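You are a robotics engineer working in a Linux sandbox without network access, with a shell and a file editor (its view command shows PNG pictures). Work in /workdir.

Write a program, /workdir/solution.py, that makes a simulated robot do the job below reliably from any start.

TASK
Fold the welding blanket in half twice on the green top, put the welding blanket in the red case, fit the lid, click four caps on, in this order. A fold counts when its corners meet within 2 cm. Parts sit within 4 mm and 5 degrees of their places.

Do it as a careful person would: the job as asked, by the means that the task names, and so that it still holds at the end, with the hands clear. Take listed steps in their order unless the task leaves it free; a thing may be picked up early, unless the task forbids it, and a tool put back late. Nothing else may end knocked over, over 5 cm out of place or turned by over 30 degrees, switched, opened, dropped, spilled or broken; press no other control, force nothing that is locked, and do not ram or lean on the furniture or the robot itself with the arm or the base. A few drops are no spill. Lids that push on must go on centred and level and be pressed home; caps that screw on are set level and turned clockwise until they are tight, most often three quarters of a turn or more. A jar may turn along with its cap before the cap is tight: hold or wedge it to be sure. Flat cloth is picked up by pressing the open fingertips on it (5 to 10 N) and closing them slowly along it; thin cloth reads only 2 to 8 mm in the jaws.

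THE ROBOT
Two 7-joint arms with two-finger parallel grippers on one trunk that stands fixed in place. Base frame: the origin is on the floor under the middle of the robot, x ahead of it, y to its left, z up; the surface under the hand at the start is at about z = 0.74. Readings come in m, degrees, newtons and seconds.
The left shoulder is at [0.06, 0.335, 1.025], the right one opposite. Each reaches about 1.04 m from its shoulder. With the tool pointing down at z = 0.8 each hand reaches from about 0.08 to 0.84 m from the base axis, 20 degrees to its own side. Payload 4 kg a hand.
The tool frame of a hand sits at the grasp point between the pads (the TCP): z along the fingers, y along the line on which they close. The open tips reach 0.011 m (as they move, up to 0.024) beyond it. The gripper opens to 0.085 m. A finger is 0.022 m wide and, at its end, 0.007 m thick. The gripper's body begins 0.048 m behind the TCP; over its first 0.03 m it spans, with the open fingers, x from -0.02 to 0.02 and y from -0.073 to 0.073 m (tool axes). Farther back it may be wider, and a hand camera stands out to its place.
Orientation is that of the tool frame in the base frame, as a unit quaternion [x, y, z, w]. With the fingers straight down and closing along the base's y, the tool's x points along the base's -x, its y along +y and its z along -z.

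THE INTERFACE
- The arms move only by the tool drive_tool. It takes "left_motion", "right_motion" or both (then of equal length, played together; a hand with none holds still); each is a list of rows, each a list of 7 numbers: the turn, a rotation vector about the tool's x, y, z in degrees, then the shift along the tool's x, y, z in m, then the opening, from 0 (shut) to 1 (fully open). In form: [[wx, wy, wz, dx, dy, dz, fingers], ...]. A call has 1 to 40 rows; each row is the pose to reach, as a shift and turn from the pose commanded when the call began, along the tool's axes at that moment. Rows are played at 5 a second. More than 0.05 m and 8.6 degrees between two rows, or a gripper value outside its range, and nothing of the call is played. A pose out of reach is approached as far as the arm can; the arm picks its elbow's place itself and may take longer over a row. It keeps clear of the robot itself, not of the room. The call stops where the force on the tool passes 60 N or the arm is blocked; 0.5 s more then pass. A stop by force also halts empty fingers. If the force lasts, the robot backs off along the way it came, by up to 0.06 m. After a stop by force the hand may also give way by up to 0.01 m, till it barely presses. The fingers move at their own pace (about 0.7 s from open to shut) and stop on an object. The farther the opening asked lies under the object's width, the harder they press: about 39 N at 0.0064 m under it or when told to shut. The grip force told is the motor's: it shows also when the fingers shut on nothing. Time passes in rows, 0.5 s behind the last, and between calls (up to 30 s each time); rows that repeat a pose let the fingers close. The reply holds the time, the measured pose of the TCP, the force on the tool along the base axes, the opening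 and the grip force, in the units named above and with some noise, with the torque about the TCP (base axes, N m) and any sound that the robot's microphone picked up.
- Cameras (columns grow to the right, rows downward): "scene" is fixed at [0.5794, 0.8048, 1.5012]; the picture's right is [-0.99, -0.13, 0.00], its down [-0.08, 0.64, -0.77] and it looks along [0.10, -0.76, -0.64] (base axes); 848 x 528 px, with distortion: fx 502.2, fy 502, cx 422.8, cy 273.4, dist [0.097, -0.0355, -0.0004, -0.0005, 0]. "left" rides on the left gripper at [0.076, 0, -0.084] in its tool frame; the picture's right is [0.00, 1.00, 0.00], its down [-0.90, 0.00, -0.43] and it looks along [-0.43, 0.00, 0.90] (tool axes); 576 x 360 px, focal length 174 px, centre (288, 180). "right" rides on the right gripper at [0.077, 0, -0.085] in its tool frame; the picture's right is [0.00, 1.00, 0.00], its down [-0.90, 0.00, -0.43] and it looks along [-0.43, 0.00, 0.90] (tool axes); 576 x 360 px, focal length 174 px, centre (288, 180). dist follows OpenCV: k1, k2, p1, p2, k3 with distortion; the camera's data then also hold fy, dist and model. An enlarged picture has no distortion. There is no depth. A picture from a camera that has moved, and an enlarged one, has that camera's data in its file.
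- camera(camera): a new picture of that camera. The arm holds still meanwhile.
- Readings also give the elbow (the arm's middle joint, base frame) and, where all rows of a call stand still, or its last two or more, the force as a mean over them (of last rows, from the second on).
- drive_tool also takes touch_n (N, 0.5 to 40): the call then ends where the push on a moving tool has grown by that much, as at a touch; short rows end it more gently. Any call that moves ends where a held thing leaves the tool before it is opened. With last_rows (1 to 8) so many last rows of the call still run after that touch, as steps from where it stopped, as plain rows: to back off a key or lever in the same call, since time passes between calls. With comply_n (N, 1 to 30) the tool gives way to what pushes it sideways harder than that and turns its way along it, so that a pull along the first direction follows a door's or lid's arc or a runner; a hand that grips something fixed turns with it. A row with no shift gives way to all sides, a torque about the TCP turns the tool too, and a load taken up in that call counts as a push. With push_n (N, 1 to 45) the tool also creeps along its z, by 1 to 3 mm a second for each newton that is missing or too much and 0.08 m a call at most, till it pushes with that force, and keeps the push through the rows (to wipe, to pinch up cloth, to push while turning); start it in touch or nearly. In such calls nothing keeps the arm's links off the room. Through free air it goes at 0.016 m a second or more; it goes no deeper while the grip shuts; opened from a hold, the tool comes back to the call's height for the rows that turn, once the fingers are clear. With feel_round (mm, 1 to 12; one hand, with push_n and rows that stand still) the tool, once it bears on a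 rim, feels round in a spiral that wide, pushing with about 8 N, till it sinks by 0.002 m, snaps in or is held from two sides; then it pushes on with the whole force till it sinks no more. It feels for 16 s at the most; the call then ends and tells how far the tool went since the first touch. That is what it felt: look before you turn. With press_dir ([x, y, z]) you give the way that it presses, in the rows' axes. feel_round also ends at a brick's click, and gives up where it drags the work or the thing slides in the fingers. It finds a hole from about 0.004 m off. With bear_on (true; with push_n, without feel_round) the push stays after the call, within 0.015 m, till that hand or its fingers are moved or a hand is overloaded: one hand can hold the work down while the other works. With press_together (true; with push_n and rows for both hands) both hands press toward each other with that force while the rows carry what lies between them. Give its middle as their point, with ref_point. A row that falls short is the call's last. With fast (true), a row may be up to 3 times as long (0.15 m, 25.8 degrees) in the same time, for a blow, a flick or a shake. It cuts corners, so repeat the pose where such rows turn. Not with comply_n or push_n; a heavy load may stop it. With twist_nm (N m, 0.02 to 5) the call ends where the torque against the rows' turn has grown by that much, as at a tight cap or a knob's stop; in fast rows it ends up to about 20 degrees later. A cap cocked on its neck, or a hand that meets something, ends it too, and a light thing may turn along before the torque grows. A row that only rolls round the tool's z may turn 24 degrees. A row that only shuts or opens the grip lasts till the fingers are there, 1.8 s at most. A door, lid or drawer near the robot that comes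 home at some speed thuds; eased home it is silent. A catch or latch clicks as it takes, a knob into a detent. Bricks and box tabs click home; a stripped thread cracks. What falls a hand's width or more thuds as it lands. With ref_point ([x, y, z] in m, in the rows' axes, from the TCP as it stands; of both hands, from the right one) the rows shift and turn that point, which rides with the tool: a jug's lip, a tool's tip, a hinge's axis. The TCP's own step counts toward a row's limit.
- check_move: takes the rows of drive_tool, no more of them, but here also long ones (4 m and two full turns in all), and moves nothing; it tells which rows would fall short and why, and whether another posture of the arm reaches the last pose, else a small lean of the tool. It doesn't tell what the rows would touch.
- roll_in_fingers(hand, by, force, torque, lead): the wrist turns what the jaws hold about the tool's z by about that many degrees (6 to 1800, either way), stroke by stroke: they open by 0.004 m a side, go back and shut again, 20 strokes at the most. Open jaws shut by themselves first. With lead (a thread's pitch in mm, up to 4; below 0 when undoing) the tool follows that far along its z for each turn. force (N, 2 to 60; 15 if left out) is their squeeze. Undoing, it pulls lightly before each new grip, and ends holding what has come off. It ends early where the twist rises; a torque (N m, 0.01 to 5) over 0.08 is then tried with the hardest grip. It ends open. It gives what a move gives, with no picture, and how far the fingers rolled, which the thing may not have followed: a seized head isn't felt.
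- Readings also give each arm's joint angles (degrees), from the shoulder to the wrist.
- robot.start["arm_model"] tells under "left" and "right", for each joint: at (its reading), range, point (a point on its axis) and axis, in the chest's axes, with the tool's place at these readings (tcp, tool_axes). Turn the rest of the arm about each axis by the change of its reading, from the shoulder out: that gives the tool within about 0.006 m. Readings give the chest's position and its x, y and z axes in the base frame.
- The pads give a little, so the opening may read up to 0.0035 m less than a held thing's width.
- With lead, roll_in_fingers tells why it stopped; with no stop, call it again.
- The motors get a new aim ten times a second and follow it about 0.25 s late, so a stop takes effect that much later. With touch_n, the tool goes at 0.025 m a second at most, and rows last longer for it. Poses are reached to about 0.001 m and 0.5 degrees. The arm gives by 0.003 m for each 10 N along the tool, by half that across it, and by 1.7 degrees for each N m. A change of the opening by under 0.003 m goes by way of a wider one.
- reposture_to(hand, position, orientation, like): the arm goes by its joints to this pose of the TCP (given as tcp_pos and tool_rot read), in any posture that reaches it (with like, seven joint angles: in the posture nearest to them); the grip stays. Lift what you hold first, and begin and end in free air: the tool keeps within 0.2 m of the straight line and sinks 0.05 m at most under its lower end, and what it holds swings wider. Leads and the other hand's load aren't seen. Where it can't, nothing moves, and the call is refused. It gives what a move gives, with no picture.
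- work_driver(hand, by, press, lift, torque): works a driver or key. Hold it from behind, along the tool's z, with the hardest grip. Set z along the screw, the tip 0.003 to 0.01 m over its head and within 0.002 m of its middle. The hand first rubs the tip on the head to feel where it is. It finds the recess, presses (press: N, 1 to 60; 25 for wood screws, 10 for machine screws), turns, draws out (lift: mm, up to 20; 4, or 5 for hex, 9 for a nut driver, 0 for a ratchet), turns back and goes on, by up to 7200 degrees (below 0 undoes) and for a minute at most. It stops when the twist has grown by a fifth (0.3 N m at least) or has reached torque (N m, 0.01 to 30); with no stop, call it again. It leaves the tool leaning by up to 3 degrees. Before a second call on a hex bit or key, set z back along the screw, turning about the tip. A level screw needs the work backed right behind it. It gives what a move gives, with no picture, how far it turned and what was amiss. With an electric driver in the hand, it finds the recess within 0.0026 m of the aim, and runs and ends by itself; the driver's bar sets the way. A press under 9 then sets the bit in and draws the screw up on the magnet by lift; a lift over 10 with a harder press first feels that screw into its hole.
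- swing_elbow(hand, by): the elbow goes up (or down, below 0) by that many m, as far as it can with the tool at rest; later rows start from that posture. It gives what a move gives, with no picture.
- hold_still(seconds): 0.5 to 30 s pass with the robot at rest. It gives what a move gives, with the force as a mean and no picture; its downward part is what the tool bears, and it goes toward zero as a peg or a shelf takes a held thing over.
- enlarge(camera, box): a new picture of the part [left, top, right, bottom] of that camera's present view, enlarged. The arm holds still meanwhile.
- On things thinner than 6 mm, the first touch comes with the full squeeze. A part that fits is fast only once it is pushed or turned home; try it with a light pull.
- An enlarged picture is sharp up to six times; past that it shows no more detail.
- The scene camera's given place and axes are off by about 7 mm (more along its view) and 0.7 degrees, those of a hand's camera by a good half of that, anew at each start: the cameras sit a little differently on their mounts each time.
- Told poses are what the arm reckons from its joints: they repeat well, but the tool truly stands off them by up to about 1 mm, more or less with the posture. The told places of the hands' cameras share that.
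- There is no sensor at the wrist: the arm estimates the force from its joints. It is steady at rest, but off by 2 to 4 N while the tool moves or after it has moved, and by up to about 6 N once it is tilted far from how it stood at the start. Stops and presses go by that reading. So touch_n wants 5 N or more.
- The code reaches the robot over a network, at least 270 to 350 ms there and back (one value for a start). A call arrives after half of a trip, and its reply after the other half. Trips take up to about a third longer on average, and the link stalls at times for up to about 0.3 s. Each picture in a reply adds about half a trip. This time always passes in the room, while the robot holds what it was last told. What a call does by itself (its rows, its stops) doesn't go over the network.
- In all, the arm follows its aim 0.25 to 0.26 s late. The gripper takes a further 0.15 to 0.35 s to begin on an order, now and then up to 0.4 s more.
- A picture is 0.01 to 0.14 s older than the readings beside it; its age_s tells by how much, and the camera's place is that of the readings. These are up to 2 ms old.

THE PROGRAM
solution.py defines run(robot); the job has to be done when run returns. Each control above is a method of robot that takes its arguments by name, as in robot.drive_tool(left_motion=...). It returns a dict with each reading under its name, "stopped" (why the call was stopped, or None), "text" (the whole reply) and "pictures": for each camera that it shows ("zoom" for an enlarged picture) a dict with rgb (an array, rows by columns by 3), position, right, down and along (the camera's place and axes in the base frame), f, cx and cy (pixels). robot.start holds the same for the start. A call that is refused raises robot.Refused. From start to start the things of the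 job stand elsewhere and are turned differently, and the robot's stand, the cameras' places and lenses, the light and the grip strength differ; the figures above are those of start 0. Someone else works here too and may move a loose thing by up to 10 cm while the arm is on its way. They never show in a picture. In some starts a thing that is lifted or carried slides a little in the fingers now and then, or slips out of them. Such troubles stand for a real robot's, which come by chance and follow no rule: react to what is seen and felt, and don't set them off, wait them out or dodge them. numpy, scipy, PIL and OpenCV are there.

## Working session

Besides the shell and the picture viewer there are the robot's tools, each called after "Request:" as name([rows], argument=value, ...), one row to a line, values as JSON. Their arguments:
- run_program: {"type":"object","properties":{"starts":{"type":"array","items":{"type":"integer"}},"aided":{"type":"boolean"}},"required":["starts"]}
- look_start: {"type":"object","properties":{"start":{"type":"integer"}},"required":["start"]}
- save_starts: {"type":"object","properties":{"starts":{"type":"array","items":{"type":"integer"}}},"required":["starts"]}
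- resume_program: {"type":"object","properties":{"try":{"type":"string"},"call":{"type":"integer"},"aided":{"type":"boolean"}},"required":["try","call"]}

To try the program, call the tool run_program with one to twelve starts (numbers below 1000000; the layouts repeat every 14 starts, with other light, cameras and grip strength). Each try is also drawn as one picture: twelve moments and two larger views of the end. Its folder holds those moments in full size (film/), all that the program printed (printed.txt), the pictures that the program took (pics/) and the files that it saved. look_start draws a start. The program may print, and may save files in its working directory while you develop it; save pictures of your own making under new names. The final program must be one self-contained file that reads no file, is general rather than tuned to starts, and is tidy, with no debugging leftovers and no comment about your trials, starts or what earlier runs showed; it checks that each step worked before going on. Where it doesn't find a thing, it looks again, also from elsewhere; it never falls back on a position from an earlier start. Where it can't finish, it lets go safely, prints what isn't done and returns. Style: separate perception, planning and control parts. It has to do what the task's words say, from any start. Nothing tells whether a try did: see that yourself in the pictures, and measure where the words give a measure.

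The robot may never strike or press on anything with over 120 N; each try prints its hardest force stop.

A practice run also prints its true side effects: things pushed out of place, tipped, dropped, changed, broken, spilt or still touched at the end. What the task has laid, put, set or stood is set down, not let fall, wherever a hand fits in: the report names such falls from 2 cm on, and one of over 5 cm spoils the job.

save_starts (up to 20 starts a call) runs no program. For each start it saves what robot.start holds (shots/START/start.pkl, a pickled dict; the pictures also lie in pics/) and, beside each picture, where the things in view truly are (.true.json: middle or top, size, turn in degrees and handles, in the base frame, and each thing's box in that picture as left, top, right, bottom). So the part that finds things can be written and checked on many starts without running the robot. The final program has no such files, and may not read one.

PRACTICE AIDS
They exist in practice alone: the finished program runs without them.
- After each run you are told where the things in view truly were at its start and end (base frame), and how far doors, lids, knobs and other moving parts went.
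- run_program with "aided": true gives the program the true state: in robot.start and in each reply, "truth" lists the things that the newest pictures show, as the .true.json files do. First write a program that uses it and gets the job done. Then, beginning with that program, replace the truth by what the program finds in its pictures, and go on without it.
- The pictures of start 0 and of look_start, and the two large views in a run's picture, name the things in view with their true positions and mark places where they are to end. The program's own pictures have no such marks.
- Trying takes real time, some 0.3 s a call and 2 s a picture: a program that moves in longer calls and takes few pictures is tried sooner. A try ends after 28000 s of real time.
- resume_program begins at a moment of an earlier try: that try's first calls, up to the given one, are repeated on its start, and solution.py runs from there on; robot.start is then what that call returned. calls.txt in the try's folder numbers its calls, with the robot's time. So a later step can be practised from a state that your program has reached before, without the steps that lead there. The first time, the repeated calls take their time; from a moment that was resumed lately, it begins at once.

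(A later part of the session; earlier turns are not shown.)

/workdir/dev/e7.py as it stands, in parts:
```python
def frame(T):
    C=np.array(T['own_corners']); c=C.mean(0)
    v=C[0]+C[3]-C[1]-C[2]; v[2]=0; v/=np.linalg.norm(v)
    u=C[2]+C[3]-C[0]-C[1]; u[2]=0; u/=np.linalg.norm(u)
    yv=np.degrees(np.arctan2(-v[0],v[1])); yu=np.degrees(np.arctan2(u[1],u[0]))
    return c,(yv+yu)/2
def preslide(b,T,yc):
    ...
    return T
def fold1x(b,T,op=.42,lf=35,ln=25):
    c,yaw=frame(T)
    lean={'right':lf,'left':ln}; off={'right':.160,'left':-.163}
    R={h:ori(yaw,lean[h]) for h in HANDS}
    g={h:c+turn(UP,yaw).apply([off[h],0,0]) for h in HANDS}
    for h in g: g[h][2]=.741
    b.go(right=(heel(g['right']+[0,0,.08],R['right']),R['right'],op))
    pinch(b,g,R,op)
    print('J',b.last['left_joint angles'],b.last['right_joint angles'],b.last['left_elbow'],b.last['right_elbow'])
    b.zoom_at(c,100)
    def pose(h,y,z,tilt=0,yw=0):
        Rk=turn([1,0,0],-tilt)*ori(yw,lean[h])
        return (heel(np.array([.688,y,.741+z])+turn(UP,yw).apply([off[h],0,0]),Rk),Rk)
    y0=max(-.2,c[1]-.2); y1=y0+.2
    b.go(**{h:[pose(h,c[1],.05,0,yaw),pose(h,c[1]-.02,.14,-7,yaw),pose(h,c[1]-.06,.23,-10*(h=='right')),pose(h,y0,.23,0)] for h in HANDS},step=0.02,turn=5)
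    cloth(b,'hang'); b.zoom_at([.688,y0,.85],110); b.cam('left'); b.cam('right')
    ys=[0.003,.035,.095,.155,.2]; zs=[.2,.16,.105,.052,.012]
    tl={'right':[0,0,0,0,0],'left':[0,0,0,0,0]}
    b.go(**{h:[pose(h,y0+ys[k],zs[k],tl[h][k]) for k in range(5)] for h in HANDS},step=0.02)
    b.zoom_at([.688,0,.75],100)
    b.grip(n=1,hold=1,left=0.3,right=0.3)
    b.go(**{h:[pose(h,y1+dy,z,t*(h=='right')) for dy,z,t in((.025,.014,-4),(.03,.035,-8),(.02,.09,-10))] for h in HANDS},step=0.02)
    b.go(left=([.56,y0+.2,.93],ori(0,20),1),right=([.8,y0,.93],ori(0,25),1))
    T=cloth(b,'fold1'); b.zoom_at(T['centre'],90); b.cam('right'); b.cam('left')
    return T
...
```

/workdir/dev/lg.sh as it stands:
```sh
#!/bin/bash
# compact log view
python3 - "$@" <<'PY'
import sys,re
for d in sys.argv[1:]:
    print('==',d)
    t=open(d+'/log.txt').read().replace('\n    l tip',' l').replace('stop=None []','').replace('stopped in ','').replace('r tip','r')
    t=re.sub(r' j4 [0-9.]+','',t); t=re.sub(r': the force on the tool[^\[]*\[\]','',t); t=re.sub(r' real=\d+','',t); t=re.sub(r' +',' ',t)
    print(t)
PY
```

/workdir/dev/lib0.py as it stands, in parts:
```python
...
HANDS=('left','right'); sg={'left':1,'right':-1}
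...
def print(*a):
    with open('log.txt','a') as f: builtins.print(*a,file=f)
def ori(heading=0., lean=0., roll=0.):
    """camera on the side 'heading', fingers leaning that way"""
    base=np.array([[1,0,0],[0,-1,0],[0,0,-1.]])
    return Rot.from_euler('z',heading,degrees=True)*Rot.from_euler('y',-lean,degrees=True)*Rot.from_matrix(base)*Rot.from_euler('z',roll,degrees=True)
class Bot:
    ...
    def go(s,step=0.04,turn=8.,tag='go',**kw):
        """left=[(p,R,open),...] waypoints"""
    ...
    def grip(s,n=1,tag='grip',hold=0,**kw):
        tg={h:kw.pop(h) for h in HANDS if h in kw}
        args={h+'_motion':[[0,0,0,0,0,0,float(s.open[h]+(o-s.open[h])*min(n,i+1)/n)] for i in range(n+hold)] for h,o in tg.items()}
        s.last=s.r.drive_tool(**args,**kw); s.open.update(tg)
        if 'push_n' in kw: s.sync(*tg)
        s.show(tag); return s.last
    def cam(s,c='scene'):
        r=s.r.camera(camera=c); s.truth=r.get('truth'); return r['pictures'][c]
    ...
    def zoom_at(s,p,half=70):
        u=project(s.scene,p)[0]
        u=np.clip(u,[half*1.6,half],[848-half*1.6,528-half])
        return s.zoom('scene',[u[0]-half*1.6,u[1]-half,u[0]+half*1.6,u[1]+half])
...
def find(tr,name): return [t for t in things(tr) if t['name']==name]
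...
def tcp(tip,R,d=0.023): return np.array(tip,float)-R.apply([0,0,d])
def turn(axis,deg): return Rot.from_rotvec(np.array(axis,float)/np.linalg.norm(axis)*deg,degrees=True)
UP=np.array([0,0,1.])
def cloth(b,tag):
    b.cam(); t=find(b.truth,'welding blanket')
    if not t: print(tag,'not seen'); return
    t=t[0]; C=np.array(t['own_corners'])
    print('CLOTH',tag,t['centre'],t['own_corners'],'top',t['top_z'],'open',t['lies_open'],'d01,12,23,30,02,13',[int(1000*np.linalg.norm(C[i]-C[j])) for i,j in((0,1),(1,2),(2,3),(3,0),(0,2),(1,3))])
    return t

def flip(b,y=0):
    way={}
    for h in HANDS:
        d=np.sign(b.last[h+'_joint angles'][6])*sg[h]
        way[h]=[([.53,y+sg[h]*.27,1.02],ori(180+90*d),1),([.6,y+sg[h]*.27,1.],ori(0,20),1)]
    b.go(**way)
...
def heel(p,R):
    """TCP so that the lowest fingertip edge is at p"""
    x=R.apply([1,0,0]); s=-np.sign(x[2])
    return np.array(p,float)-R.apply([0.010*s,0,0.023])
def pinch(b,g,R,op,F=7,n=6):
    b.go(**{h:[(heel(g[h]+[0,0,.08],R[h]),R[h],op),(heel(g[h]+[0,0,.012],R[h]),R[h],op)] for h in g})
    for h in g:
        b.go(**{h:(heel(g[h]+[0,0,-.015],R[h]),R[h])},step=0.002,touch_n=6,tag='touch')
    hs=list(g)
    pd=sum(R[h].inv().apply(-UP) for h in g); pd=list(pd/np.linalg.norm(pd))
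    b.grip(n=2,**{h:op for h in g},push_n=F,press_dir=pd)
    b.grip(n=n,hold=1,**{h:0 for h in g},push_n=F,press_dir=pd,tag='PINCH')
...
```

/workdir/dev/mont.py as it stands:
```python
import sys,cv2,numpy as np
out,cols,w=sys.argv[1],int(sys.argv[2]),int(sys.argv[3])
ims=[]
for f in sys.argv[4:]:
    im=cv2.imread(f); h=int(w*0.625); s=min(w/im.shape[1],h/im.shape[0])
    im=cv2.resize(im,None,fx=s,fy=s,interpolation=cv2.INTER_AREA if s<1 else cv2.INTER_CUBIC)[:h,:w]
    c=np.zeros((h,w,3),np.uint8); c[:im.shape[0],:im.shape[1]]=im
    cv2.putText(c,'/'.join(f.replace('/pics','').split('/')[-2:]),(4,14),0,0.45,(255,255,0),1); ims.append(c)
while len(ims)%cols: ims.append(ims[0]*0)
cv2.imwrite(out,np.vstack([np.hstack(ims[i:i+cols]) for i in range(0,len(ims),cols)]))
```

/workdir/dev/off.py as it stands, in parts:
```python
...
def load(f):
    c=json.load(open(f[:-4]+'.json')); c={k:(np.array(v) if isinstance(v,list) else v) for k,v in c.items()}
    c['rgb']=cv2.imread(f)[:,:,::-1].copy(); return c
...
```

Request:
run_program(starts=[0,1,3,10], aided=true)

```text
start 0: the program ran to its end; ended at 52 s after 29 calls; force stops 0; side effects: none; picture: runs/008_start0/film.png
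truly, at the start (base frame, m): welding blanket middle [0.734, -0.071, 0.741], its own corners [[0.535, 0.14, 0.741], [0.529, -0.262, 0.741], [0.926, -0.275, 0.741], [0.933, 0.126, 0.741]], 100% lying open; green top top [0.87, -0.05, 0.74], turned -90.0 degrees; blanket case top [0.715, -0.435, 0.744], turned -90.0 degrees; case lid middle [0.758, 0.323, 0.758], turned 92.0 degrees; black cap middle [0.551, 0.202, 0.748], turned -95.0 degrees; black cap middle [0.547, 0.325, 0.748], turned 1.0 degrees; black cap middle [0.554, 0.252, 0.748], turned -32.0 degrees; black cap middle [0.568, 0.399, 0.748], turned 9.0 degrees; red case middle [0.715, -0.435, 0.773], turned -90.0 degrees
truly, at the end (base frame, m): welding blanket middle [0.672, -0.151, 0.751], its own corners [[0.505, -0.107, 0.705], [0.5, -0.151, 0.72], [0.863, -0.17, 0.741], [0.848, -0.151, 0.741]], 21% lying open; green top top [0.87, -0.05, 0.74], turned -90.0 degrees; blanket case top [0.715, -0.435, 0.744], turned -90.0 degrees; case lid middle [0.758, 0.323, 0.758], turned 92.0 degrees; black cap middle [0.551, 0.202, 0.748], turned -95.0 degrees; black cap middle [0.547, 0.325, 0.748], turned 1.0 degrees; black cap middle [0.554, 0.252, 0.748], turned -32.0 degrees; black cap middle [0.568, 0.399, 0.748], turned 9.0 degrees; red case middle [0.715, -0.435, 0.773], turned -90.0 degrees; length of timber middle [1.15, -0.38, 0.759], turned -87.0 degrees

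start 1: the program ran to its end; ended at 60 s after 29 calls; force stops 0; side effects: none; picture: runs/008_start1/film.png
truly, at the start (base frame, m): welding blanket middle [0.775, 0.091, 0.741], its own corners [[0.578, 0.303, 0.741], [0.569, -0.099, 0.741], [0.966, -0.114, 0.741], [0.975, 0.287, 0.741]], 100% lying open; green top top [0.87, 0.1, 0.74], turned -90.0 degrees; blanket case top [0.715, -0.285, 0.744], turned -90.0 degrees; case lid middle [0.76, 0.515, 0.758], turned 0.0 degrees; black cap middle [0.538, 0.43, 0.748], turned -79.0 degrees; black cap middle [0.583, 0.421, 0.748], turned 61.0 degrees; black cap middle [0.583, 0.555, 0.748], turned -127.0 degrees; black cap middle [0.547, 0.373, 0.748], turned 109.0 degrees
truly, at the end (base frame, m): welding blanket middle [0.71, 0.047, 0.743], its own corners [[0.51, 0.182, 0.741], [0.51, -0.071, 0.741], [0.907, -0.078, 0.741], [0.907, 0.158, 0.741]], 64% lying open; green top top [0.87, 0.1, 0.74], turned -90.0 degrees; blanket case top [0.715, -0.285, 0.744], turned -90.0 degrees; case lid middle [0.76, 0.515, 0.758], turned 0.0 degrees; black cap middle [0.538, 0.43, 0.748], turned -79.0 degrees; black cap middle [0.583, 0.421, 0.748], turned 61.0 degrees; black cap middle [0.583, 0.555, 0.748], turned -127.0 degrees; black cap middle [0.547, 0.373, 0.748], turned 109.0 degrees; red case middle [0.715, -0.285, 0.773], turned -90.0 degrees; length of timber middle [1.15, -0.23, 0.759], turned -87.0 degrees

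start 3: the program ran to its end; ended at 59 s after 29 calls; force stops 0; side effects: none; picture: runs/008_start3/film.png
truly, at the start (base frame, m): welding blanket middle [0.76, 0.0, 0.741], its own corners [[0.55, 0.2, 0.741], [0.563, -0.201, 0.741], [0.961, -0.194, 0.741], [0.948, 0.207, 0.741]], 100% lying open; green top top [0.87, 0.0, 0.74], turned -90.0 degrees; blanket case top [0.715, -0.385, 0.744], turned -90.0 degrees; case lid middle [0.761, 0.382, 0.758], turned -86.0 degrees; black cap middle [0.566, 0.231, 0.748], turned 158.0 degrees; black cap middle [0.544, 0.284, 0.748], turned 124.0 degrees; black cap middle [0.531, 0.501, 0.748], turned 142.0 degrees; black cap middle [0.568, 0.396, 0.748], turned -152.0 degrees; red case middle [0.715, -0.385, 0.773], turned -90.0 degrees
truly, at the end (base frame, m): welding blanket middle [0.713, -0.057, 0.745], its own corners [[0.507, 0.057, 0.741], [0.517, -0.141, 0.741], [0.909, -0.151, 0.741], [0.902, 0.04, 0.741]], 51% lying open; green top top [0.87, 0.0, 0.74], turned -90.0 degrees; blanket case top [0.715, -0.385, 0.744], turned -90.0 degrees; case lid middle [0.761, 0.382, 0.758], turned -86.0 degrees; black cap middle [0.566, 0.231, 0.748], turned 158.0 degrees; black cap middle [0.544, 0.284, 0.748], turned 124.0 degrees; black cap middle [0.531, 0.501, 0.748], turned 142.0 degrees; black cap middle [0.568, 0.396, 0.748], turned -152.0 degrees; red case middle [0.715, -0.385, 0.773], turned -90.0 degrees; length of timber middle [1.15, -0.33, 0.759], turned -87.0 degrees

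start 10: the program ran to its end; ended at 61 s after 29 calls; force stops 0; side effects: none; picture: runs/008_start10/film.png
truly, at the start (base frame, m): welding blanket middle [0.722, -0.131, 0.741], its own corners [[0.513, 0.069, 0.741], [0.527, -0.332, 0.741], [0.924, -0.324, 0.741], [0.91, 0.076, 0.741]], 100% lying open; green top top [0.87, -0.1, 0.74], turned -90.0 degrees; blanket case top [0.715, -0.485, 0.744], turned -90.0 degrees; case lid middle [0.783, 0.316, 0.758], turned 90.0 degrees; black cap middle [0.542, 0.365, 0.748], turned -179.0 degrees; black cap middle [0.55, 0.167, 0.748], turned -93.0 degrees; black cap middle [0.558, 0.43, 0.748], turned 33.0 degrees; black cap middle [0.642, 0.144, 0.748], turned -12.0 degrees
truly, at the end (base frame, m): welding blanket middle [0.692, -0.085, 0.742], its own corners [[0.49, -0.173, 0.724], [0.496, -0.182, 0.738], [0.892, -0.182, 0.742], [0.88, -0.182, 0.741]], 52% lying open; green top top [0.87, -0.1, 0.74], turned -90.0 degrees; blanket case top [0.715, -0.485, 0.744], turned -90.0 degrees; case lid middle [0.783, 0.316, 0.758], turned 90.0 degrees; black cap middle [0.542, 0.365, 0.748], turned -179.0 degrees; black cap middle [0.55, 0.167, 0.748], turned -93.0 degrees; black cap middle [0.558, 0.43, 0.748], turned 33.0 degrees; black cap middle [0.642, 0.144, 0.748], turned -12.0 degrees; red case middle [0.715, -0.485, 0.773], turned -90.0 degrees
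```

```bash
cd /workdir && for s in 0 1 3 10; do dev/lg.sh runs/008_start$s | grep -E "==|CLOTH|PINCH|reach|slide|^J" | cut -c1-330; done; ls runs/008_start0/pics; python3 dev/mont.py /tmp/m.png 4 480 $(for s in 0 1 3 10; do ls runs/008_start$s/pics/*zoom.png | sed -n '2,5p'; done)
```

```text
== runs/008_start0
[slide] t=15.5 l [0.5502 0.0791 0.7427] F[2.2, 0.3, 6.2] w 0.0 30.1 | r [ 0.5495 -0.1796 0.7426] F[-0.1, -1.5, 7.1] w 0.0 31.6 |
CLOTH slid [0.694, -0.057, 0.74] [[0.494, 0.151, 0.732], [0.496, -0.248, 0.729], [0.888, -0.258, 0.741], [0.889, 0.142, 0.741]] top 0.743 open 1.0 d01,12,23,30,02,13 [399, 392, 400, 395, 567, 553]
[PINCH] t=32.4 l [ 0.5386 -0.0504 0.745 ] F[-0.3, 3.2, 6.9] w 0.002 38.9 | r [ 0.8617 -0.0558 0.7469] F[-2.6, -1.4, 7.1] w 0.002 39.2 |
J [61.1, 50.8, 21.5, 93.6, 4.9, 21.5, -53.6] [27.5, 69.5, 9.4, 49.9, 13.0, 29.5, -37.1] [0.224, 0.046, 1.289] [0.4119, -0.1522, 1.1711]
[go] t=36.9 stop=None ['left hand out of reach, approached as far as the arm can: row 15 (row 15: the arm would meet the other arm; short by 0.014 m and 0.0 degrees)'] l [ 0.5331 -0.1342 0.9681] F[1.5, 2.2, -1.6] w 0.002 38.4 | r [ 0.8573 -0.148 0.9678] F[-2.7, 0.0, -1.5] w 0.002 38.3 |
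CLOTH hang [0.692, -0.141, 0.875] [[0.485, -0.135, 0.782], [0.5, -0.147, 0.779], [0.891, -0.147, 0.78], [0.879, -0.144, 0.776]] top 0.979 open 0.07 d01,12,23,30,02,13 [19, 391, 13, 394, 406, 379]
[go] t=40.6 stop=None ['left hand out of reach, approached as far as the arm can: row 1 (row 1: the arm would meet the other arm; short by 0.013 m and 0.0 degrees)'] l [ 0.5332 -0.1381 0.9657] F[2.7, 0.2, -2.5] w 0.002 39.2 | r [ 0.857 -0.1606 0.9635] F[-1.8, 0.6, -1.5] w 0.002 39.0 |
CLOTH fold1 [0.672, -0.151, 0.751] [[0.505, -0.107, 0.705], [0.5, -0.151, 0.72], [0.863, -0.17, 0.741], [0.848, -0.151, 0.741]] top 0.78 open 0.21 d01,12,23,30,02,13 [46, 364, 24, 347, 365, 348]
== runs/008_start1
[slide] t=16.7 l [0.5494 0.1952 0.7428] F[0.3, -0.8, 3.9] w 0.0 29.1 | r [ 0.5497 -0.0647 0.7428] F[2.4, -0.9, 5.8] w 0.0 30.7 |
CLOTH slid [0.693, 0.063, 0.74] [[0.492, 0.267, 0.73], [0.496, -0.132, 0.731], [0.889, -0.134, 0.741], [0.886, 0.266, 0.741]] top 0.743 open 1.0 d01,12,23,30,02,13 [399, 393, 400, 394, 564, 557]
[PINCH] t=40.7 l [0.5372 0.0644 0.745 ] F[-0.3, -0.7, 8.0] w 0.0019 38.0 | r [0.86 0.0696 0.7472] F[-1.4, -0.6, 6.8] w 0.0019 37.5 |
J [53.6, 45.1, 22.5, 111.4, 1.9, 5.6, -41.6] [39.0, 83.7, 43.2, 19.5, -25.0, 50.9, -33.1] [0.2431, 0.092, 1.3199] [0.39, -0.072, 1.067]
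[go] t=45.4 stop=None ['left hand out of reach, approached as far as the arm can: row 6 (row 6: the arm would meet the other arm; short by 0.017 m and 1.0 degrees)'] l [0.5332 0.0594 0.8267] F[-0.3, -0.4, 0.2] w 0.0019 38.1 | r [0.8562 0.0535 0.8402] F[-2.0, -0.3, -1.2] w 0.0019 37.8 |
CLOTH hang [0.696, 0.053, 0.769] [[0.492, 0.189, 0.733], [0.5, -0.073, 0.74], [0.898, -0.074, 0.741], [0.888, 0.181, 0.741]] top 0.864 open 0.67 d01,12,23,30,02,13 [262, 398, 255, 396, 483, 463]
[go] t=50.5 stop=None ['left hand out of reach, approached as far as the arm can: row 1 (row 1: the arm would meet the other arm; short by 0.015 m and 0.0 degrees)'] l [0.5332 0.0559 0.8281] F[-0.4, -0.3, 0.2] w 0.0019 37.8 | r [0.8559 0.0391 0.8496] F[-1.7, -0.9, 0.0] w 0.0019 37.8 |
CLOTH fold1 [0.71, 0.047, 0.743] [[0.51, 0.182, 0.741], [0.51, -0.071, 0.741], [0.907, -0.078, 0.741], [0.907, 0.158, 0.741]] top 0.759 open 0.64 d01,12,23,30,02,13 [253, 397, 236, 397, 474, 458]
== runs/008_start3
[slide] t=16.4 l [0.5505 0.1299 0.7429] F[4.6, 2.5, 4.7] w 0.0 25.4 | r [ 0.5495 -0.1292 0.7431] F[0.0, 0.9, 5.7] w 0.0 26.7 |
CLOTH slid [0.693, -0.003, 0.74] [[0.492, 0.203, 0.731], [0.495, -0.198, 0.73], [0.889, -0.202, 0.741], [0.887, 0.199, 0.741]] top 0.743 open 1.0 d01,12,23,30,02,13 [401, 394, 401, 395, 567, 558]
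[PINCH] t=40.3 l [ 0.5359 -0.0001 0.7452] F[4.0, 2.9, 7.0] w 0.0019 35.8 | r [0.8598 0.0012 0.7471] F[-1.6, 0.6, 6.6] w 0.0019 35.9 |
J [55.6, 47.2, 17.4, 102.2, 19.2, 14.9, -63.3] [34.2, 74.1, 19.9, 39.7, -0.9, 37.0, -33.2] [0.2401, 0.0771, 1.3091] [0.3991, -0.1071, 1.1379]
[go] t=42.9 stop=None ['left hand out of reach, approached as far as the arm can: row 6 (row 6: the arm would meet the other arm; short by 0.012 m and 1.0 degrees)'] l [ 0.5333 -0.0079 0.8315] F[3.8, 2.7, -1.1] w 0.0019 35.6 | r [ 0.8559 -0.0143 0.8426] F[-1.0, 0.0, -1.5] w 0.0019 35.8 |
CLOTH hang [0.694, -0.013, 0.769] [[0.49, 0.119, 0.732], [0.497, -0.137, 0.736], [0.893, -0.142, 0.741], [0.886, 0.116, 0.741]] top 0.855 open 0.67 d01,12,23,30,02,13 [256, 396, 258, 396, 480, 464]
[go] t=47.7 stop=None ['left hand out of reach, approached as far as the arm can: row 3 (row 3: the arm would meet the other arm; short by 0.015 m and 0.0 degrees)'] l [ 0.5335 -0.0471 0.8542] F[3.0, 2.1, -1.6] w 0.0019 35.7 | r [ 0.8562 -0.0641 0.8704] F[-0.2, 0.8, -0.4] w 0.0019 35.7 |
CLOTH fold1 [0.713, -0.057, 0.745] [[0.507, 0.057, 0.741], [0.517, -0.141, 0.741], [0.909, -0.151, 0.741], [0.902, 0.04, 0.741]] top 0.776 open 0.51 d01,12,23,30,02,13 [198, 392, 191, 395, 452, 425]
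== runs/008_start10
[slide] t=15.7 l [0.5498 0.0287 0.7429] F[1.2, -1.6, 4.9] w 0.0 27.4 | r [ 0.5492 -0.2313 0.7429] F[4.0, -3.3, 5.1] w 0.0 27.1 |
CLOTH slid [0.693, -0.108, 0.74] [[0.493, 0.1, 0.731], [0.495, -0.299, 0.729], [0.888, -0.308, 0.741], [0.886, 0.091, 0.741]] top 0.743 open 1.0 d01,12,23,30,02,13 [399, 393, 399, 393, 567, 552]
[PINCH] t=36.0 l [ 0.5384 -0.1029 0.7462] F[0.6, -0.8, 7.0] w 0.002 33.7 | r [ 0.8601 -0.1028 0.747 ] F[1.8, -1.3, 6.5] w 0.002 33.6 |
J [62.9, 53.8, 19.4, 84.8, 9.1, 28.0, -60.6] [26.1, 66.9, 14.1, 57.0, 1.6, 24.1, -26.0] [0.22, 0.0291, 1.271] [0.411, -0.1649, 1.1891]
[go] t=43.4 stop=None ['left hand out of reach, approached as far as the arm can: row 8 (row 8: the arm would meet the other arm; short by 0.003 m and 0.0 degrees)'] l [ 0.5343 -0.1215 0.8761] F[0.9, -1.3, 1.5] w 0.002 34.0 | r [ 0.8564 -0.1275 0.8787] F[0.9, -2.0, -1.0] w 0.002 33.8 |
CLOTH hang [0.693, -0.126, 0.793] [[0.486, -0.033, 0.735], [0.494, -0.208, 0.736], [0.891, -0.216, 0.741], [0.883, -0.036, 0.741]] top 0.888 open 0.47 d01,12,23,30,02,13 [175, 397, 180, 397, 444, 425]
CLOTH fold1 [0.692, -0.085, 0.742] [[0.49, -0.173, 0.724], [0.496, -0.182, 0.738], [0.892, -0.182, 0.742], [0.88, -0.182, 0.741]] top 0.757 open 0.52 d01,12,23,30,02,13 [17, 396, 12, 390, 402, 384]
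000_left.json
000_left.png
000_right.json
000_right.png
000_scene.json
000_scene.png
010_scene.json
010_scene.png
011_zoom.json
011_zoom.png
020_zoom.json
020_zoom.png
023_scene.json
023_scene.png
024_zoom.json
024_zoom.png
025_left.json
025_left.png
026_right.json
026_right.png
028_zoom.json
028_zoom.png
034_scene.json
034_scene.png
035_zoom.json
035_zoom.png
036_right.json
036_right.png
037_left.json
037_left.png
```

View /tmp/m.png

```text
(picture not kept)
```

```bash
cd /workdir && python3 - <<'E'
import pickle,json
s=pickle.load(open('shots/0/start.pkl','rb'))
for h in ('left','right'):
    print(json.dumps(s['arm_model'][h],default=lambda a:a.tolist()))
E
dev/lg.sh runs/007_start8 | sed -n '/outline/,$p' | cut -c1-300 | head -8
```

```text
{"at": [-2.8, 12.28, -29.63, 89.57, 6.12, 79.76, 152.61], "range": [[-175.0, 175.0], [-126.0, 126.0], [-175.0, 175.0], [2.0, 145.0], [-175.0, 175.0], [-117.0, 117.0], [-175.0, 175.0]], "point": [[0.06, 0.33, -0.1284], [0.0597, 0.3354, 0.0], [0.1041, 0.3439, 0.2056], [0.146, 0.3404, 0.4118], [0.3254, 0.2405, 0.3755], [0.4179, 0.1924, 0.3566], [0.4178, 0.1922, 0.1892]], "axis": [[0.0, 0.0, -1.0], [-0.0488, 0.9988, 0.0], [0.2124, 0.0104, 0.9771], [0.44, 0.8918, -0.1051], [0.8741, -0.4522, -0.1776], [0.4595, 0.8882, -0.0002], [0.0, -0.0002, -1.0]], "slides": [false, false, false, false, false, false, false], "tcp": [0.4178, 0.1922, 0.0471], "tool_axes": [[-1.0, -0.0006, 0.0], [-0.0006, 1.0, -0.0002], [0.0, -0.0002, -1.0]]}
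{"at": [-15.66, 31.8, -53.57, 81.7, 25.52, 79.2, 141.62], "range": [[-175.0, 175.0], [-126.0, 126.0], [-175.0, 175.0], [2.0, 145.0], [-175.0, 175.0], [-117.0, 117.0], [-175.0, 175.0]], "point": [[0.06, -0.33, -0.1284], [0.0586, -0.3352, 0.0], [0.1636, -0.3712, 0.1788], [0.2672, -0.3963, 0.3603], [0.4243, -0.2641, 0.324], [0.5056, -0.1992, 0.3042], [0.5055, -0.1989, 0.1368]], "axis": [[0.0, 0.0, 1.0], [0.2699, 0.9629, 0.0], [-0.5074, 0.1422, -0.8499], [-0.4981, 0.7564, 0.424], [-0.7691, -0.6112, 0.1869], [-0.6221, 0.783, 0.0009], [0.0002, -0.001, 1.0]], "slides": [false, false, false, false, false, false, false], "tcp": [0.5055, -0.1988, -0.0053], "tool_axes": [[-1.0, -0.0015, 0.0002], [-0.0015, 1.0, 0.001], [-0.0002, 0.001, -1.0]]}
outline [[0.881, 0.11, 0.741], [0.491, 0.095, 0.753], [0.487, -0.097, 0.735], [0.887, -0.087, 0.741]]
cam side [array([-0.766 , -0.6428, 0. ]), array([-0.766 , 0.6428, 0. ])]
[go] t=56.7 l [0.4985 0.1229 0.7394] F[0.1, 0.1, 0.0] w 0.0424 0.0 | r [ 0.5007 -0.1254 0.7404] F[-4.2, 0.9, 4.5] w 0.0429 0.1 |
[go] t=58.5 stop=None ['left hand out of reach, approached as far as the arm can: row 5 (row 5: joint 2, 5 at its end (1 is at the shoulder); short by 0.008 m and 1.0 degrees)'] l [0.5073 0.0703 0.7408] F[1.0, 2.1, -1.0] w 0.0424 0.1 | r [ 0.5073 -0.0665 0.7398] F[-10.9, -5.8, 3.5] w 0.0445 1.9 |
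[PINCH] t=61.6 l [0.5021 0.0736 0.7423] F[1.2, -1.8, 2.0] w 0.0036 9.0 | r [ 0.5014 -0.0687 0.7422] F[-11.9, 0.7, 6.5] w 0.0029 37.6 |
[go] t=67.2 l [0.5272 0.0733 1.1505] F[0.5, -2.8, 1.5] w 0.0031 7.0 | r [ 0.5251 -0.0697 1.1511] F[-1.3, 1.2, 2.9] w 0.0023 37.5 |
CLOTH hang2 [0.536, 0.003, 0.966] [[0.522, -0.094, 1.169], [0.543, -0.098, 0.774], [0.528, -0.072, 0.762], [0.526, -0.092, 1.16]] top 1.169 open 0.05 d01,12,23,30,02,13 [395, 32, 398, 10, 407, 386]
[go] t=72.3 l [0.7302 0.0731 0.9375] F[-1.7, -2.7, 0.0] w 0.0031 7.5 | r [ 0.7308 -0.0696 0.9413] F[-2.8, 2.3, 2.4] w 0.0023 38.1 |
```

```bash
cd /workdir && cat > dev/kin.py <<'E'
import pickle,numpy as np,builtins
exec(open('/workdir/dev/lib0.py').read()); print=builtins.print
from scipy.optimize import least_squares
M=pickle.load(open('/workdir/shots/0/start.pkl','rb'))['arm_model']; CH=np.array([0,0,1.025])
def fk(h,q):
    m=M[h]; R=Rot.identity(); t=np.zeros(3); pts=[]
    for a,p,q0,qi in zip(m['axis'],m['point'],m['at'],q):
        p=np.array(p); pts.append(R.apply(p)+t+CH)
        r=Rot.from_rotvec(np.array(a)*(qi-q0),degrees=True)
        t=t+R.apply(p-r.apply(p)); R=R*r
    return R.apply(m['tcp'])+t+CH,R*Rot.from_matrix(np.array(m['tool_axes']).T),np.array(pts)
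MIR=np.diag([1,-1,1.])
def ik(h,p,R,sw=0.,branch=1):
    """sw: elbow swivel, + = outward"""
    Rm=R.as_matrix(); p=np.array(p,float)
    if h=='right': p=MIR@p; Rm=MIR@Rm@MIR
    S=np.array([.06,.335,1.025]); W=p-.3095*Rm[:,2]; d=np.linalg.norm(W-S); a,b=.4208,.3143
    if d>a+b: return None
    e=(W-S)/d; up=UP-e*e[2]; up/=np.linalg.norm(up); out=np.cross(up,e)
    ca=(a*a+d*d-b*b)/(2*a*d); n=up*np.cos(np.radians(sw))+out*np.sin(np.radians(sw))
    E=S+a*(ca*e+np.sqrt(1-ca*ca)*n); u=(E-S)/a; f=(W-E)/b
    y=np.cross(u,f); y/=np.linalg.norm(y)
    A=np.stack([np.cross(y,u),y,u],1); z1,j2,j3=Rot.from_matrix(A).as_euler('ZYZ',degrees=True)
    j4=np.degrees(np.arccos(u@f)); B=np.stack([np.cross(y,f),y,f],1)
    j5,j6,j7=Rot.from_matrix(B.T@Rm).as_euler('ZYZ',degrees=True); j7+=180
    if branch<0: j5+=180; j6=-j6; j7+=180
    w=lambda x:(x+180)%360-180
    if h=='right': S,E,W,p=[MIR@v for v in(S,E,W,p)]
    return np.array([-z1,j2,j3,j4,w(j5),j6,w(j7)]),np.array([S,E,W,p])
def gap(A,B):
    f=np.linspace(0,1,25)[:,None]
    P=np.vstack([A[i]+f*(A[i+1]-A[i]) for i in range(3)]); Q=np.vstack([B[i]+f*(B[i+1]-B[i]) for i in range(3)])
    return np.linalg.norm(P[:,None]-Q,axis=2).min()
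E
cat > /tmp/t.py <<'E'
import sys; sys.path.insert(0,'/workdir/dev')
from kin import *
for h in HANDS:
    p,R,_=fk(h,M[h]['at']); print(M[h]['at']); 
    for sw in(0,5,15): print(sw,ik(h,p,R,sw)[0].round(0))
def P(x,y,z,l,t):
    R=turn([1,0,0],-t)*ori(0,l); return heel([x,y,.741+z],R),R
print('tilt check',P(0,0,0,0,20)[1].apply([0,0,1]))
def test(y,z,ln,tn,lf,tf,sw=0):
    a=ik('left',*P(.525,y,z,ln,tn)); b=ik('right',*P(.848,y,z,lf,tf),sw)
    return 'X' if b is None else f'{gap(a[1],b[1]):.3f}/{b[0][3]:.0f}'
for y,z in[(-.1,0),(-.05,0),(0,0),(.065,0),(-.12,.13),(-.14,.23),(0,.09),(.06,.09),(0,.2),(-.2,.23),(-.135,.23),(-.1,.105),(-.04,.105)]:
    print(y,z,[test(y,z,*a) for a in[(25,0,35,0),(35,0,35,0),(25,25,35,0),(25,40,35,0),(35,30,35,0),(25,25,35,-10),(25,25,35,15),(25,35,40,15)]])
def tool(heading,lean,h): return ori(heading,lean,90*sg[h])
for h,y in(('left',-.026),('left',.074),('right',-.174),('right',-.074)):
  for hd,l in((50,72),(35,65),(70,65)):
    R=tool(-hd*sg[h],l,h); p=tcp([.503,y,.741],R)
    print(h,y,hd,l,[ik(h,p,R,sw,br)[0].round(0) for sw,br in((0,1),(0,-1),(40,1))])
E
python3 /tmp/t.py
```

```text
[-2.8, 12.28, -29.63, 89.57, 6.12, 79.76, 152.61]
0 [ 22.  10.   0.  90.  -0.  80. 158.]
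5 [  6.  11. -20.  90.   4.  80. 154.]
15 [-17.  14. -50.  90.  11.  81. 146.]
[-15.66, 31.8, -53.57, 81.7, 25.52, 79.2, 141.62]
0 [ 17.  23.  -0.  83.  -0.  75. 163.]
5 [ 10.  23. -11.  83.   4.  75. 159.]
15 [ -3.  25. -31.  83.  13.  76. 152.]
tilt check [ 0.     -0.342  -0.9397]
-0.1 0 ['0.152/56', '0.178/56', '0.238/56', '0.265/56', '0.267/56', '0.262/62', '0.193/46', '0.208/54']
-0.05 0 ['0.150/49', '0.187/49', '0.238/49', '0.265/49', '0.267/49', '0.262/56', '0.189/34', '0.206/45']
0 0 ['0.149/40', '0.190/40', '0.236/40', '0.265/40', '0.267/40', '0.262/49', '0.176/14', '0.200/31']
0.065 0 ['0.149/19', '0.184/19', '0.228/19', '0.263/19', '0.259/19', '0.260/36', 'X', 'X']
-0.12 0.13 ['0.112/55', '0.138/55', '0.216/55', '0.261/55', '0.254/55', '0.244/60', '0.168/45', '0.193/55']
-0.14 0.23 ['0.084/47', '0.106/47', '0.191/47', '0.238/47', '0.222/47', '0.221/53', '0.140/38', '0.172/50']
0 0.09 ['0.136/37', '0.172/37', '0.225/37', '0.262/37', '0.258/37', '0.255/47', '0.158/8', '0.191/30']
0.06 0.09 ['0.140/16', '0.169/16', '0.217/16', '0.253/16', '0.245/16', '0.253/35', 'X', 'X']
0 0.2 ['0.121/25', '0.146/25', '0.203/25', '0.241/25', '0.229/25', '0.239/38', 'X', '0.166/17']
-0.2 0.23 ['0.063/53', '0.081/53', '0.181/53', '0.234/53', '0.215/53', '0.210/56', '0.134/47', '0.170/57']
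-0.135 0.23 ['0.086/47', '0.107/47', '0.191/47', '0.239/47', '0.223/47', '0.222/52', '0.140/37', '0.172/49']
-0.1 0.105 ['0.122/54', '0.152/54', '0.222/54', '0.264/54', '0.260/54', '0.250/59', '0.174/43', '0.197/53']
-0.04 0.105 ['0.128/45', '0.166/45', '0.224/45', '0.263/45', '0.258/45', '0.252/53', '0.169/28', '0.193/41']
left -0.026 50 72 [array([  26.,   76.,   -0.,  130., -157.,   97.,  -80.]), array([ 26.,  76.,  -0., 130.,  23., -97., 100.]), array([  -2.,   85.,  -32.,  130., -153.,   80.,  -44.])]
left -0.026 35 65 [array([ 44.,  70.,   0., 133., 172.,  88., -93.]), array([ 44.,  70.,   0., 133.,  -8., -88.,  87.]), array([ 15.,  79., -35., 133., 176.,  92., -54.])]
left -0.026 70 65 [array([  13.,   66.,   -0.,  120., -125.,   69.,  -84.]), array([ 13.,  66.,  -0., 120.,  55., -69.,  96.]), array([ -16.,   76.,  -38.,  120., -133.,   38.,  -54.])]
left 0.074 50 72 [array([   4.,   79.,    0.,  134., -137.,   96.,  -67.]), array([  4.,  79.,   0., 134.,  43., -96., 113.]), array([ -24.,   87.,  -31.,  134., -138.,   69.,  -37.])]
left 0.074 35 65 [array([  24.,   76.,    0.,  142., -170.,  102.,  -83.]), array([  24.,   76.,    0.,  142.,   10., -102.,   97.]), array([  -5.,   84.,  -33.,  142., -167.,   94.,  -44.])]
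left 0.074 70 65 [array([  -4.,   67.,   -0.,  122., -110.,   68.,  -81.]), array([ -4.,  67.,  -0., 122.,  70., -68.,  99.]), array([ -32.,   76.,  -38.,  122., -112.,   31.,  -64.])]
right -0.174 50 72 [array([ -19.,   78.,    0.,  133., -117.,   85.,  -62.]), array([-19.,  78.,   0., 133.,  63., -85., 118.]), array([ -47.,   86.,  -32.,  133., -122.,   50.,  -41.])]
right -0.174 35 65 [array([  -3.,   78.,   -0.,  145., -145.,  100.,  -64.]), array([  -3.,   78.,   -0.,  145.,   35., -100.,  116.]), array([ -32.,   86.,  -31.,  145., -151.,   79.,  -31.])]
right -0.174 70 65 [array([-20.,  66.,   0., 118., -92.,  65., -85.]), array([-20.,  66.,   0., 118.,  88., -65.,  95.]), array([-48.,  76., -38., 118., -76.,  27., -91.])]
right -0.074 50 72 [array([   4.,   79.,    0.,  134., -137.,   96.,  -67.]), array([  4.,  79.,   0., 134.,  43., -96., 113.]), array([ -24.,   87.,  -31.,  134., -138.,   69.,  -37.])]
right -0.074 35 65 [array([  24.,   76.,    0.,  142., -170.,  102.,  -83.]), array([  24.,   76.,    0.,  142.,   10., -102.,   97.]), array([  -5.,   84.,  -33.,  142., -167.,   94.,  -44.])]
right -0.074 70 65 [array([  -4.,   67.,   -0.,  122., -110.,   68.,  -81.]), array([ -4.,  67.,  -0., 122.,  70., -68.,  99.]), array([ -32.,   76.,  -38.,  122., -112.,   31.,  -64.])]
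```

```bash
cd /workdir && python3 - <<'E'
s=open('dev/e7.py').read()
s=s[:s.index('def fold1x')]
s+='''def fold1x(b,T,op=.42,lf=35,ln=33):
    c,yaw=frame(T); yaw+=.7
    lean={'right':lf,'left':ln}; off={'right':.160,'left':-.165}
    R={h:ori(yaw,lean[h]) for h in HANDS}
    g={h:c+turn(UP,yaw).apply([off[h],0,0]) for h in HANDS}
    for h in g: g[h][2]=.741
    b.go(right=(heel(g['right']+[0,0,.08],R['right']),R['right'],op))
    pinch(b,g,R,op)
    def pose(h,y,z,tl=(0,0),yw=0):
        Rk=turn([1,0,0],-tl[h=='right'])*ori(yw,lean[h])
        return (heel(np.array([.688,y,.741+z])+turn(UP,yw).apply([off[h],0,0]),Rk),Rk)
    y0=max(-.2,c[1]-.2); y1=y0+.2
    b.go(**{h:[pose(h,c[1],.05,(10,0),yaw),pose(h,c[1]-.02,.14,(22,-5),yaw),pose(h,c[1]-.06,.23,(25,-8)),pose(h,y0,.23,(25,-5))] for h in HANDS},step=0.02,turn=5)
    cloth(b,'hang'); b.zoom_at([.688,y0,.85],110)
    ys=[0.003,.035,.095,.155,.2]; zs=[.2,.16,.105,.052,.014]
    tl=[(25,0),(28,0),(30,0),(30,0),(30,0)]
    b.go(**{h:[pose(h,y0+ys[k],zs[k],tl[k]) for k in range(5)] for h in HANDS},step=0.02)
    b.grip(n=1,hold=1,left=0.3,right=0.3)
    b.go(**{h:[pose(h,y1+dy,z,(30,t)) for dy,z,t in((.025,.018,-4),(.03,.04,-8),(.02,.09,-10))] for h in HANDS},step=0.02)
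    b.go(left=([.5,y0+.3,.93],ori(0,20),1),right=([.8,y0,.86],ori(0,25),1))
    T=cloth(b,'fold1'); b.zoom_at(T['centre'],90); b.cam('right')
    b.go(right=([.47,y0,.86],ori(0,25),1)); b.cam('right')
    return T
def tool(heading,lean,h):
    """closing axis upright, camera toward the robot"""
    return ori(heading,lean,90*sg[h])
def fold2(b,T):
    C=np.array(T['own_corners']); c=np.array(T['centre']); O=np.array(T['corners'])
    print('outline',O.tolist())
    N=O[O[:,0]<c[0]]; ys={'left':N[:,1].max(),'right':C[:2,1].mean()}
    g={h:np.array([.499,ys[h]-sg[h]*.028,.740]) for h in HANDS}
    R={h:tool(-60*sg[h],70,h) for h in HANDS}
    op=.6
    def low(h,p,o):  # keep the lower fingertip's x while opening
        y=R[h].apply([0,1,0]); y*=np.sign(y[2]); sh=y*o*.0425; sh[2]=0
        return tcp(p+sh,R[h])
    b.go(**{h:[(tcp(g[h]+[-.01,sg[h]*.08,.12],tool(-60*sg[h],50,h)),tool(-60*sg[h],50,h),op),(low(h,g[h]+[-.008,sg[h]*.06,0],op),R[h],op)] for h in HANDS})
    b.go(**{h:[(low(h,g[h]+[0,sg[h]*.04,0],op),R[h],op),(low(h,g[h],op),R[h],op)] for h in HANDS},step=.015)
    print('J',b.last['left_joint angles'],b.last['right_joint angles'])
    b.go(**{h:[(low(h,g[h],o),R[h],o) for o in(.45,.3,.15,0,0,0)] for h in HANDS},tag='PINCH')
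    b.zoom_at((g['left']+g['right'])/2,70)
    def pose(h,x,z,a):
        Rk=turn([0,1,0],a)*R[h]
        return (tcp([x,g[h][1],.741+z],Rk),Rk)
    x0=.54
    b.go(**{h:[pose(h,.503,.05,15),pose(h,.52,.2,40),pose(h,.54,.42,45),pose(h,x0-.015,.41,45)] for h in HANDS},step=.025)
    cloth(b,'hang2')
    b.go(**{h:[pose(h,x0-.01,.385,50),pose(h,x0+.03,.345,55),pose(h,x0+.12,.26,55),pose(h,x0+.19,.2,55)] for h in HANDS},step=.02)
    T=cloth(b,'half'); b.cam('left'); b.cam('right')
    C=np.array(T['own_corners']); lowc=C[np.argsort(C[:,2])[:2]].mean(0); hi=C[np.argsort(C[:,2])[2:]].mean(0)
    x1=lowc[0]+.013
    for h in HANDS: g[h][1]+=lowc[1]-hi[1]
    b.go(**{h:[pose(h,x1+.13,.15,50),pose(h,x1+.07,.095,42),pose(h,x1+.02,.045,35),pose(h,x1,.016,33)] for h in HANDS},step=.02)
    cloth(b,'laid2')
    b.grip(n=1,hold=1,left=0.15,right=0.15)
    b.go(**{h:[(b.cmd[h][0]+b.cmd[h][1].apply([0,0,-.04]),),(b.cmd[h][0]+b.cmd[h][1].apply([0,0,-.05])+[0,0,.08],)] for h in HANDS},step=.015)
    b.go(left=([.5,.27,1.],ori(0,20),1),right=([.5,lowc[1],.86],ori(0,20),1))
    T=cloth(b,'fold2'); b.zoom_at(T['centre'],60); b.cam('right')
def run(robot):
    b=Bot(robot); b.scene=robot.start['pictures']['scene']
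    T=find(robot.start['truth'],'welding blanket')[0]
    flip(b,T['centre'][1])
    yt=find(robot.start['truth'],'green top')[0]['top'][1]
    T=preslide(b,T,np.clip(0,yt-.035,yt+.0))
    T=fold1x(b,T)
    fold2(b,T)
'''
open('dev/e8.py','w').write(s)
E
cat dev/lib0.py dev/e8.py > solution.py
cat > dev/cl.sh <<'E'
#!/bin/bash
for d in "$@"; do dev/lg.sh $d | grep -E "==|CLOTH|PINCH|reach|^J|stop=[a-z]" | grep -v touch | sed -E 's/ d01,12,23,30,02,13//; s/out of reach, approached as far as the arm can//; s/, /,/g; s/0\./\./g' | cut -c1-260; done
E
chmod +x dev/cl.sh
```

```text
(no output)
```

Request:
run_program(starts=[0,1,3,10], aided=true)

```text
start 0: the program ran to its end; ended at 100 s after 44 calls; force stops 0; side effects: none; picture: runs/009_start0/film.png
truly, at the start (base frame, m): welding blanket middle [0.734, -0.071, 0.741], its own corners [[0.535, 0.14, 0.741], [0.529, -0.262, 0.741], [0.926, -0.275, 0.741], [0.933, 0.126, 0.741]], 100% lying open; green top top [0.87, -0.05, 0.74], turned -90.0 degrees; blanket case top [0.715, -0.435, 0.744], turned -90.0 degrees; case lid middle [0.758, 0.323, 0.758], turned 92.0 degrees; black cap middle [0.551, 0.202, 0.748], turned -95.0 degrees; black cap middle [0.547, 0.325, 0.748], turned 1.0 degrees; black cap middle [0.554, 0.252, 0.748], turned -32.0 degrees; black cap middle [0.568, 0.399, 0.748], turned 9.0 degrees; red case middle [0.715, -0.435, 0.773], turned -90.0 degrees
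truly, at the end (base frame, m): welding blanket middle [0.698, -0.087, 0.742], its own corners [[0.499, -0.156, 0.728], [0.507, -0.19, 0.741], [0.901, -0.173, 0.741], [0.886, -0.174, 0.741]], 51% lying open; green top top [0.87, -0.05, 0.74], turned -90.0 degrees; blanket case top [0.715, -0.435, 0.744], turned -90.0 degrees; case lid middle [0.758, 0.323, 0.758], turned 92.0 degrees; black cap middle [0.551, 0.202, 0.748], turned -95.0 degrees; black cap middle [0.547, 0.325, 0.748], turned 1.0 degrees; black cap middle [0.554, 0.252, 0.748], turned -32.0 degrees; black cap middle [0.568, 0.399, 0.748], turned 9.0 degrees; red case middle [0.715, -0.435, 0.773], turned -90.0 degrees

start 1: the program ran to its end; ended at 102 s after 44 calls; force stops 0; side effects: none; picture: runs/009_start1/film.png
truly, at the start (base frame, m): welding blanket middle [0.775, 0.091, 0.741], its own corners [[0.578, 0.303, 0.741], [0.569, -0.099, 0.741], [0.966, -0.114, 0.741], [0.975, 0.287, 0.741]], 100% lying open; green top top [0.87, 0.1, 0.74], turned -90.0 degrees; blanket case top [0.715, -0.285, 0.744], turned -90.0 degrees; case lid middle [0.76, 0.515, 0.758], turned 0.0 degrees; black cap middle [0.538, 0.43, 0.748], turned -79.0 degrees; black cap middle [0.583, 0.421, 0.748], turned 61.0 degrees; black cap middle [0.583, 0.555, 0.748], turned -127.0 degrees; black cap middle [0.547, 0.373, 0.748], turned 109.0 degrees
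truly, at the end (base frame, m): welding blanket middle [0.604, -0.019, 0.744], its own corners [[0.477, -0.057, 0.674], [0.562, -0.101, 0.742], [0.833, -0.094, 0.741], [0.588, 0.158, 0.741]], 46% lying open; green top top [0.87, 0.1, 0.74], turned -90.0 degrees; blanket case top [0.714, -0.282, 0.744], turned -90.0 degrees; case lid middle [0.76, 0.515, 0.758], turned 0.0 degrees; black cap middle [0.538, 0.43, 0.748], turned -79.0 degrees; black cap middle [0.583, 0.421, 0.748], turned 61.0 degrees; black cap middle [0.583, 0.555, 0.748], turned -127.0 degrees; black cap middle [0.547, 0.373, 0.748], turned 109.0 degrees; red case middle [0.714, -0.282, 0.773], turned -90.0 degrees

start 3: the program ran to its end; ended at 98 s after 44 calls; force stops 0; side effects: none; picture: runs/009_start3/film.png
truly, at the start (base frame, m): welding blanket middle [0.76, 0.0, 0.741], its own corners [[0.55, 0.2, 0.741], [0.563, -0.201, 0.741], [0.961, -0.194, 0.741], [0.948, 0.207, 0.741]], 100% lying open; green top top [0.87, 0.0, 0.74], turned -90.0 degrees; blanket case top [0.715, -0.385, 0.744], turned -90.0 degrees; case lid middle [0.761, 0.382, 0.758], turned -86.0 degrees; black cap middle [0.566, 0.231, 0.748], turned 158.0 degrees; black cap middle [0.544, 0.284, 0.748], turned 124.0 degrees; black cap middle [0.531, 0.501, 0.748], turned 142.0 degrees; black cap middle [0.568, 0.396, 0.748], turned -152.0 degrees; red case middle [0.715, -0.385, 0.773], turned -90.0 degrees
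truly, at the end (base frame, m): welding blanket middle [0.782, -0.092, 0.747], its own corners [[0.749, 0.088, 0.741], [0.592, -0.198, 0.741], [0.938, -0.156, 0.742], [0.925, -0.149, 0.741]], 47% lying open; green top top [0.87, 0.0, 0.74], turned -90.0 degrees; blanket case top [0.715, -0.385, 0.744], turned -90.0 degrees; case lid middle [0.761, 0.382, 0.758], turned -86.0 degrees; black cap middle [0.566, 0.231, 0.748], turned 158.0 degrees; black cap middle [0.544, 0.284, 0.748], turned 124.0 degrees; black cap middle [0.531, 0.501, 0.748], turned 142.0 degrees; black cap middle [0.568, 0.396, 0.748], turned -152.0 degrees; red case middle [0.715, -0.385, 0.773], turned -90.0 degrees

start 10: the program ran to its end; ended at 93 s after 44 calls; force stops 0; side effects: none; picture: runs/009_start10/film.png
truly, at the start (base frame, m): welding blanket middle [0.722, -0.131, 0.741], its own corners [[0.513, 0.069, 0.741], [0.527, -0.332, 0.741], [0.924, -0.324, 0.741], [0.91, 0.076, 0.741]], 100% lying open; green top top [0.87, -0.1, 0.74], turned -90.0 degrees; blanket case top [0.715, -0.485, 0.744], turned -90.0 degrees; case lid middle [0.783, 0.316, 0.758], turned 90.0 degrees; black cap middle [0.542, 0.365, 0.748], turned -179.0 degrees; black cap middle [0.55, 0.167, 0.748], turned -93.0 degrees; black cap middle [0.558, 0.43, 0.748], turned 33.0 degrees; black cap middle [0.642, 0.144, 0.748], turned -12.0 degrees
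truly, at the end (base frame, m): welding blanket middle [0.609, -0.112, 0.741], its own corners [[0.482, -0.125, 0.662], [0.48, -0.156, 0.679], [0.777, -0.294, 0.741], [0.672, 0.061, 0.741]], 50% lying open; green top top [0.87, -0.1, 0.74], turned -90.0 degrees; blanket case top [0.715, -0.485, 0.744], turned -90.0 degrees; case lid middle [0.783, 0.316, 0.758], turned 90.0 degrees; black cap middle [0.542, 0.365, 0.748], turned -179.0 degrees; black cap middle [0.55, 0.167, 0.748], turned -93.0 degrees; black cap middle [0.558, 0.43, 0.748], turned 33.0 degrees; black cap middle [0.642, 0.144, 0.748], turned -12.0 degrees; red case middle [0.715, -0.485, 0.773], turned -90.0 degrees
```

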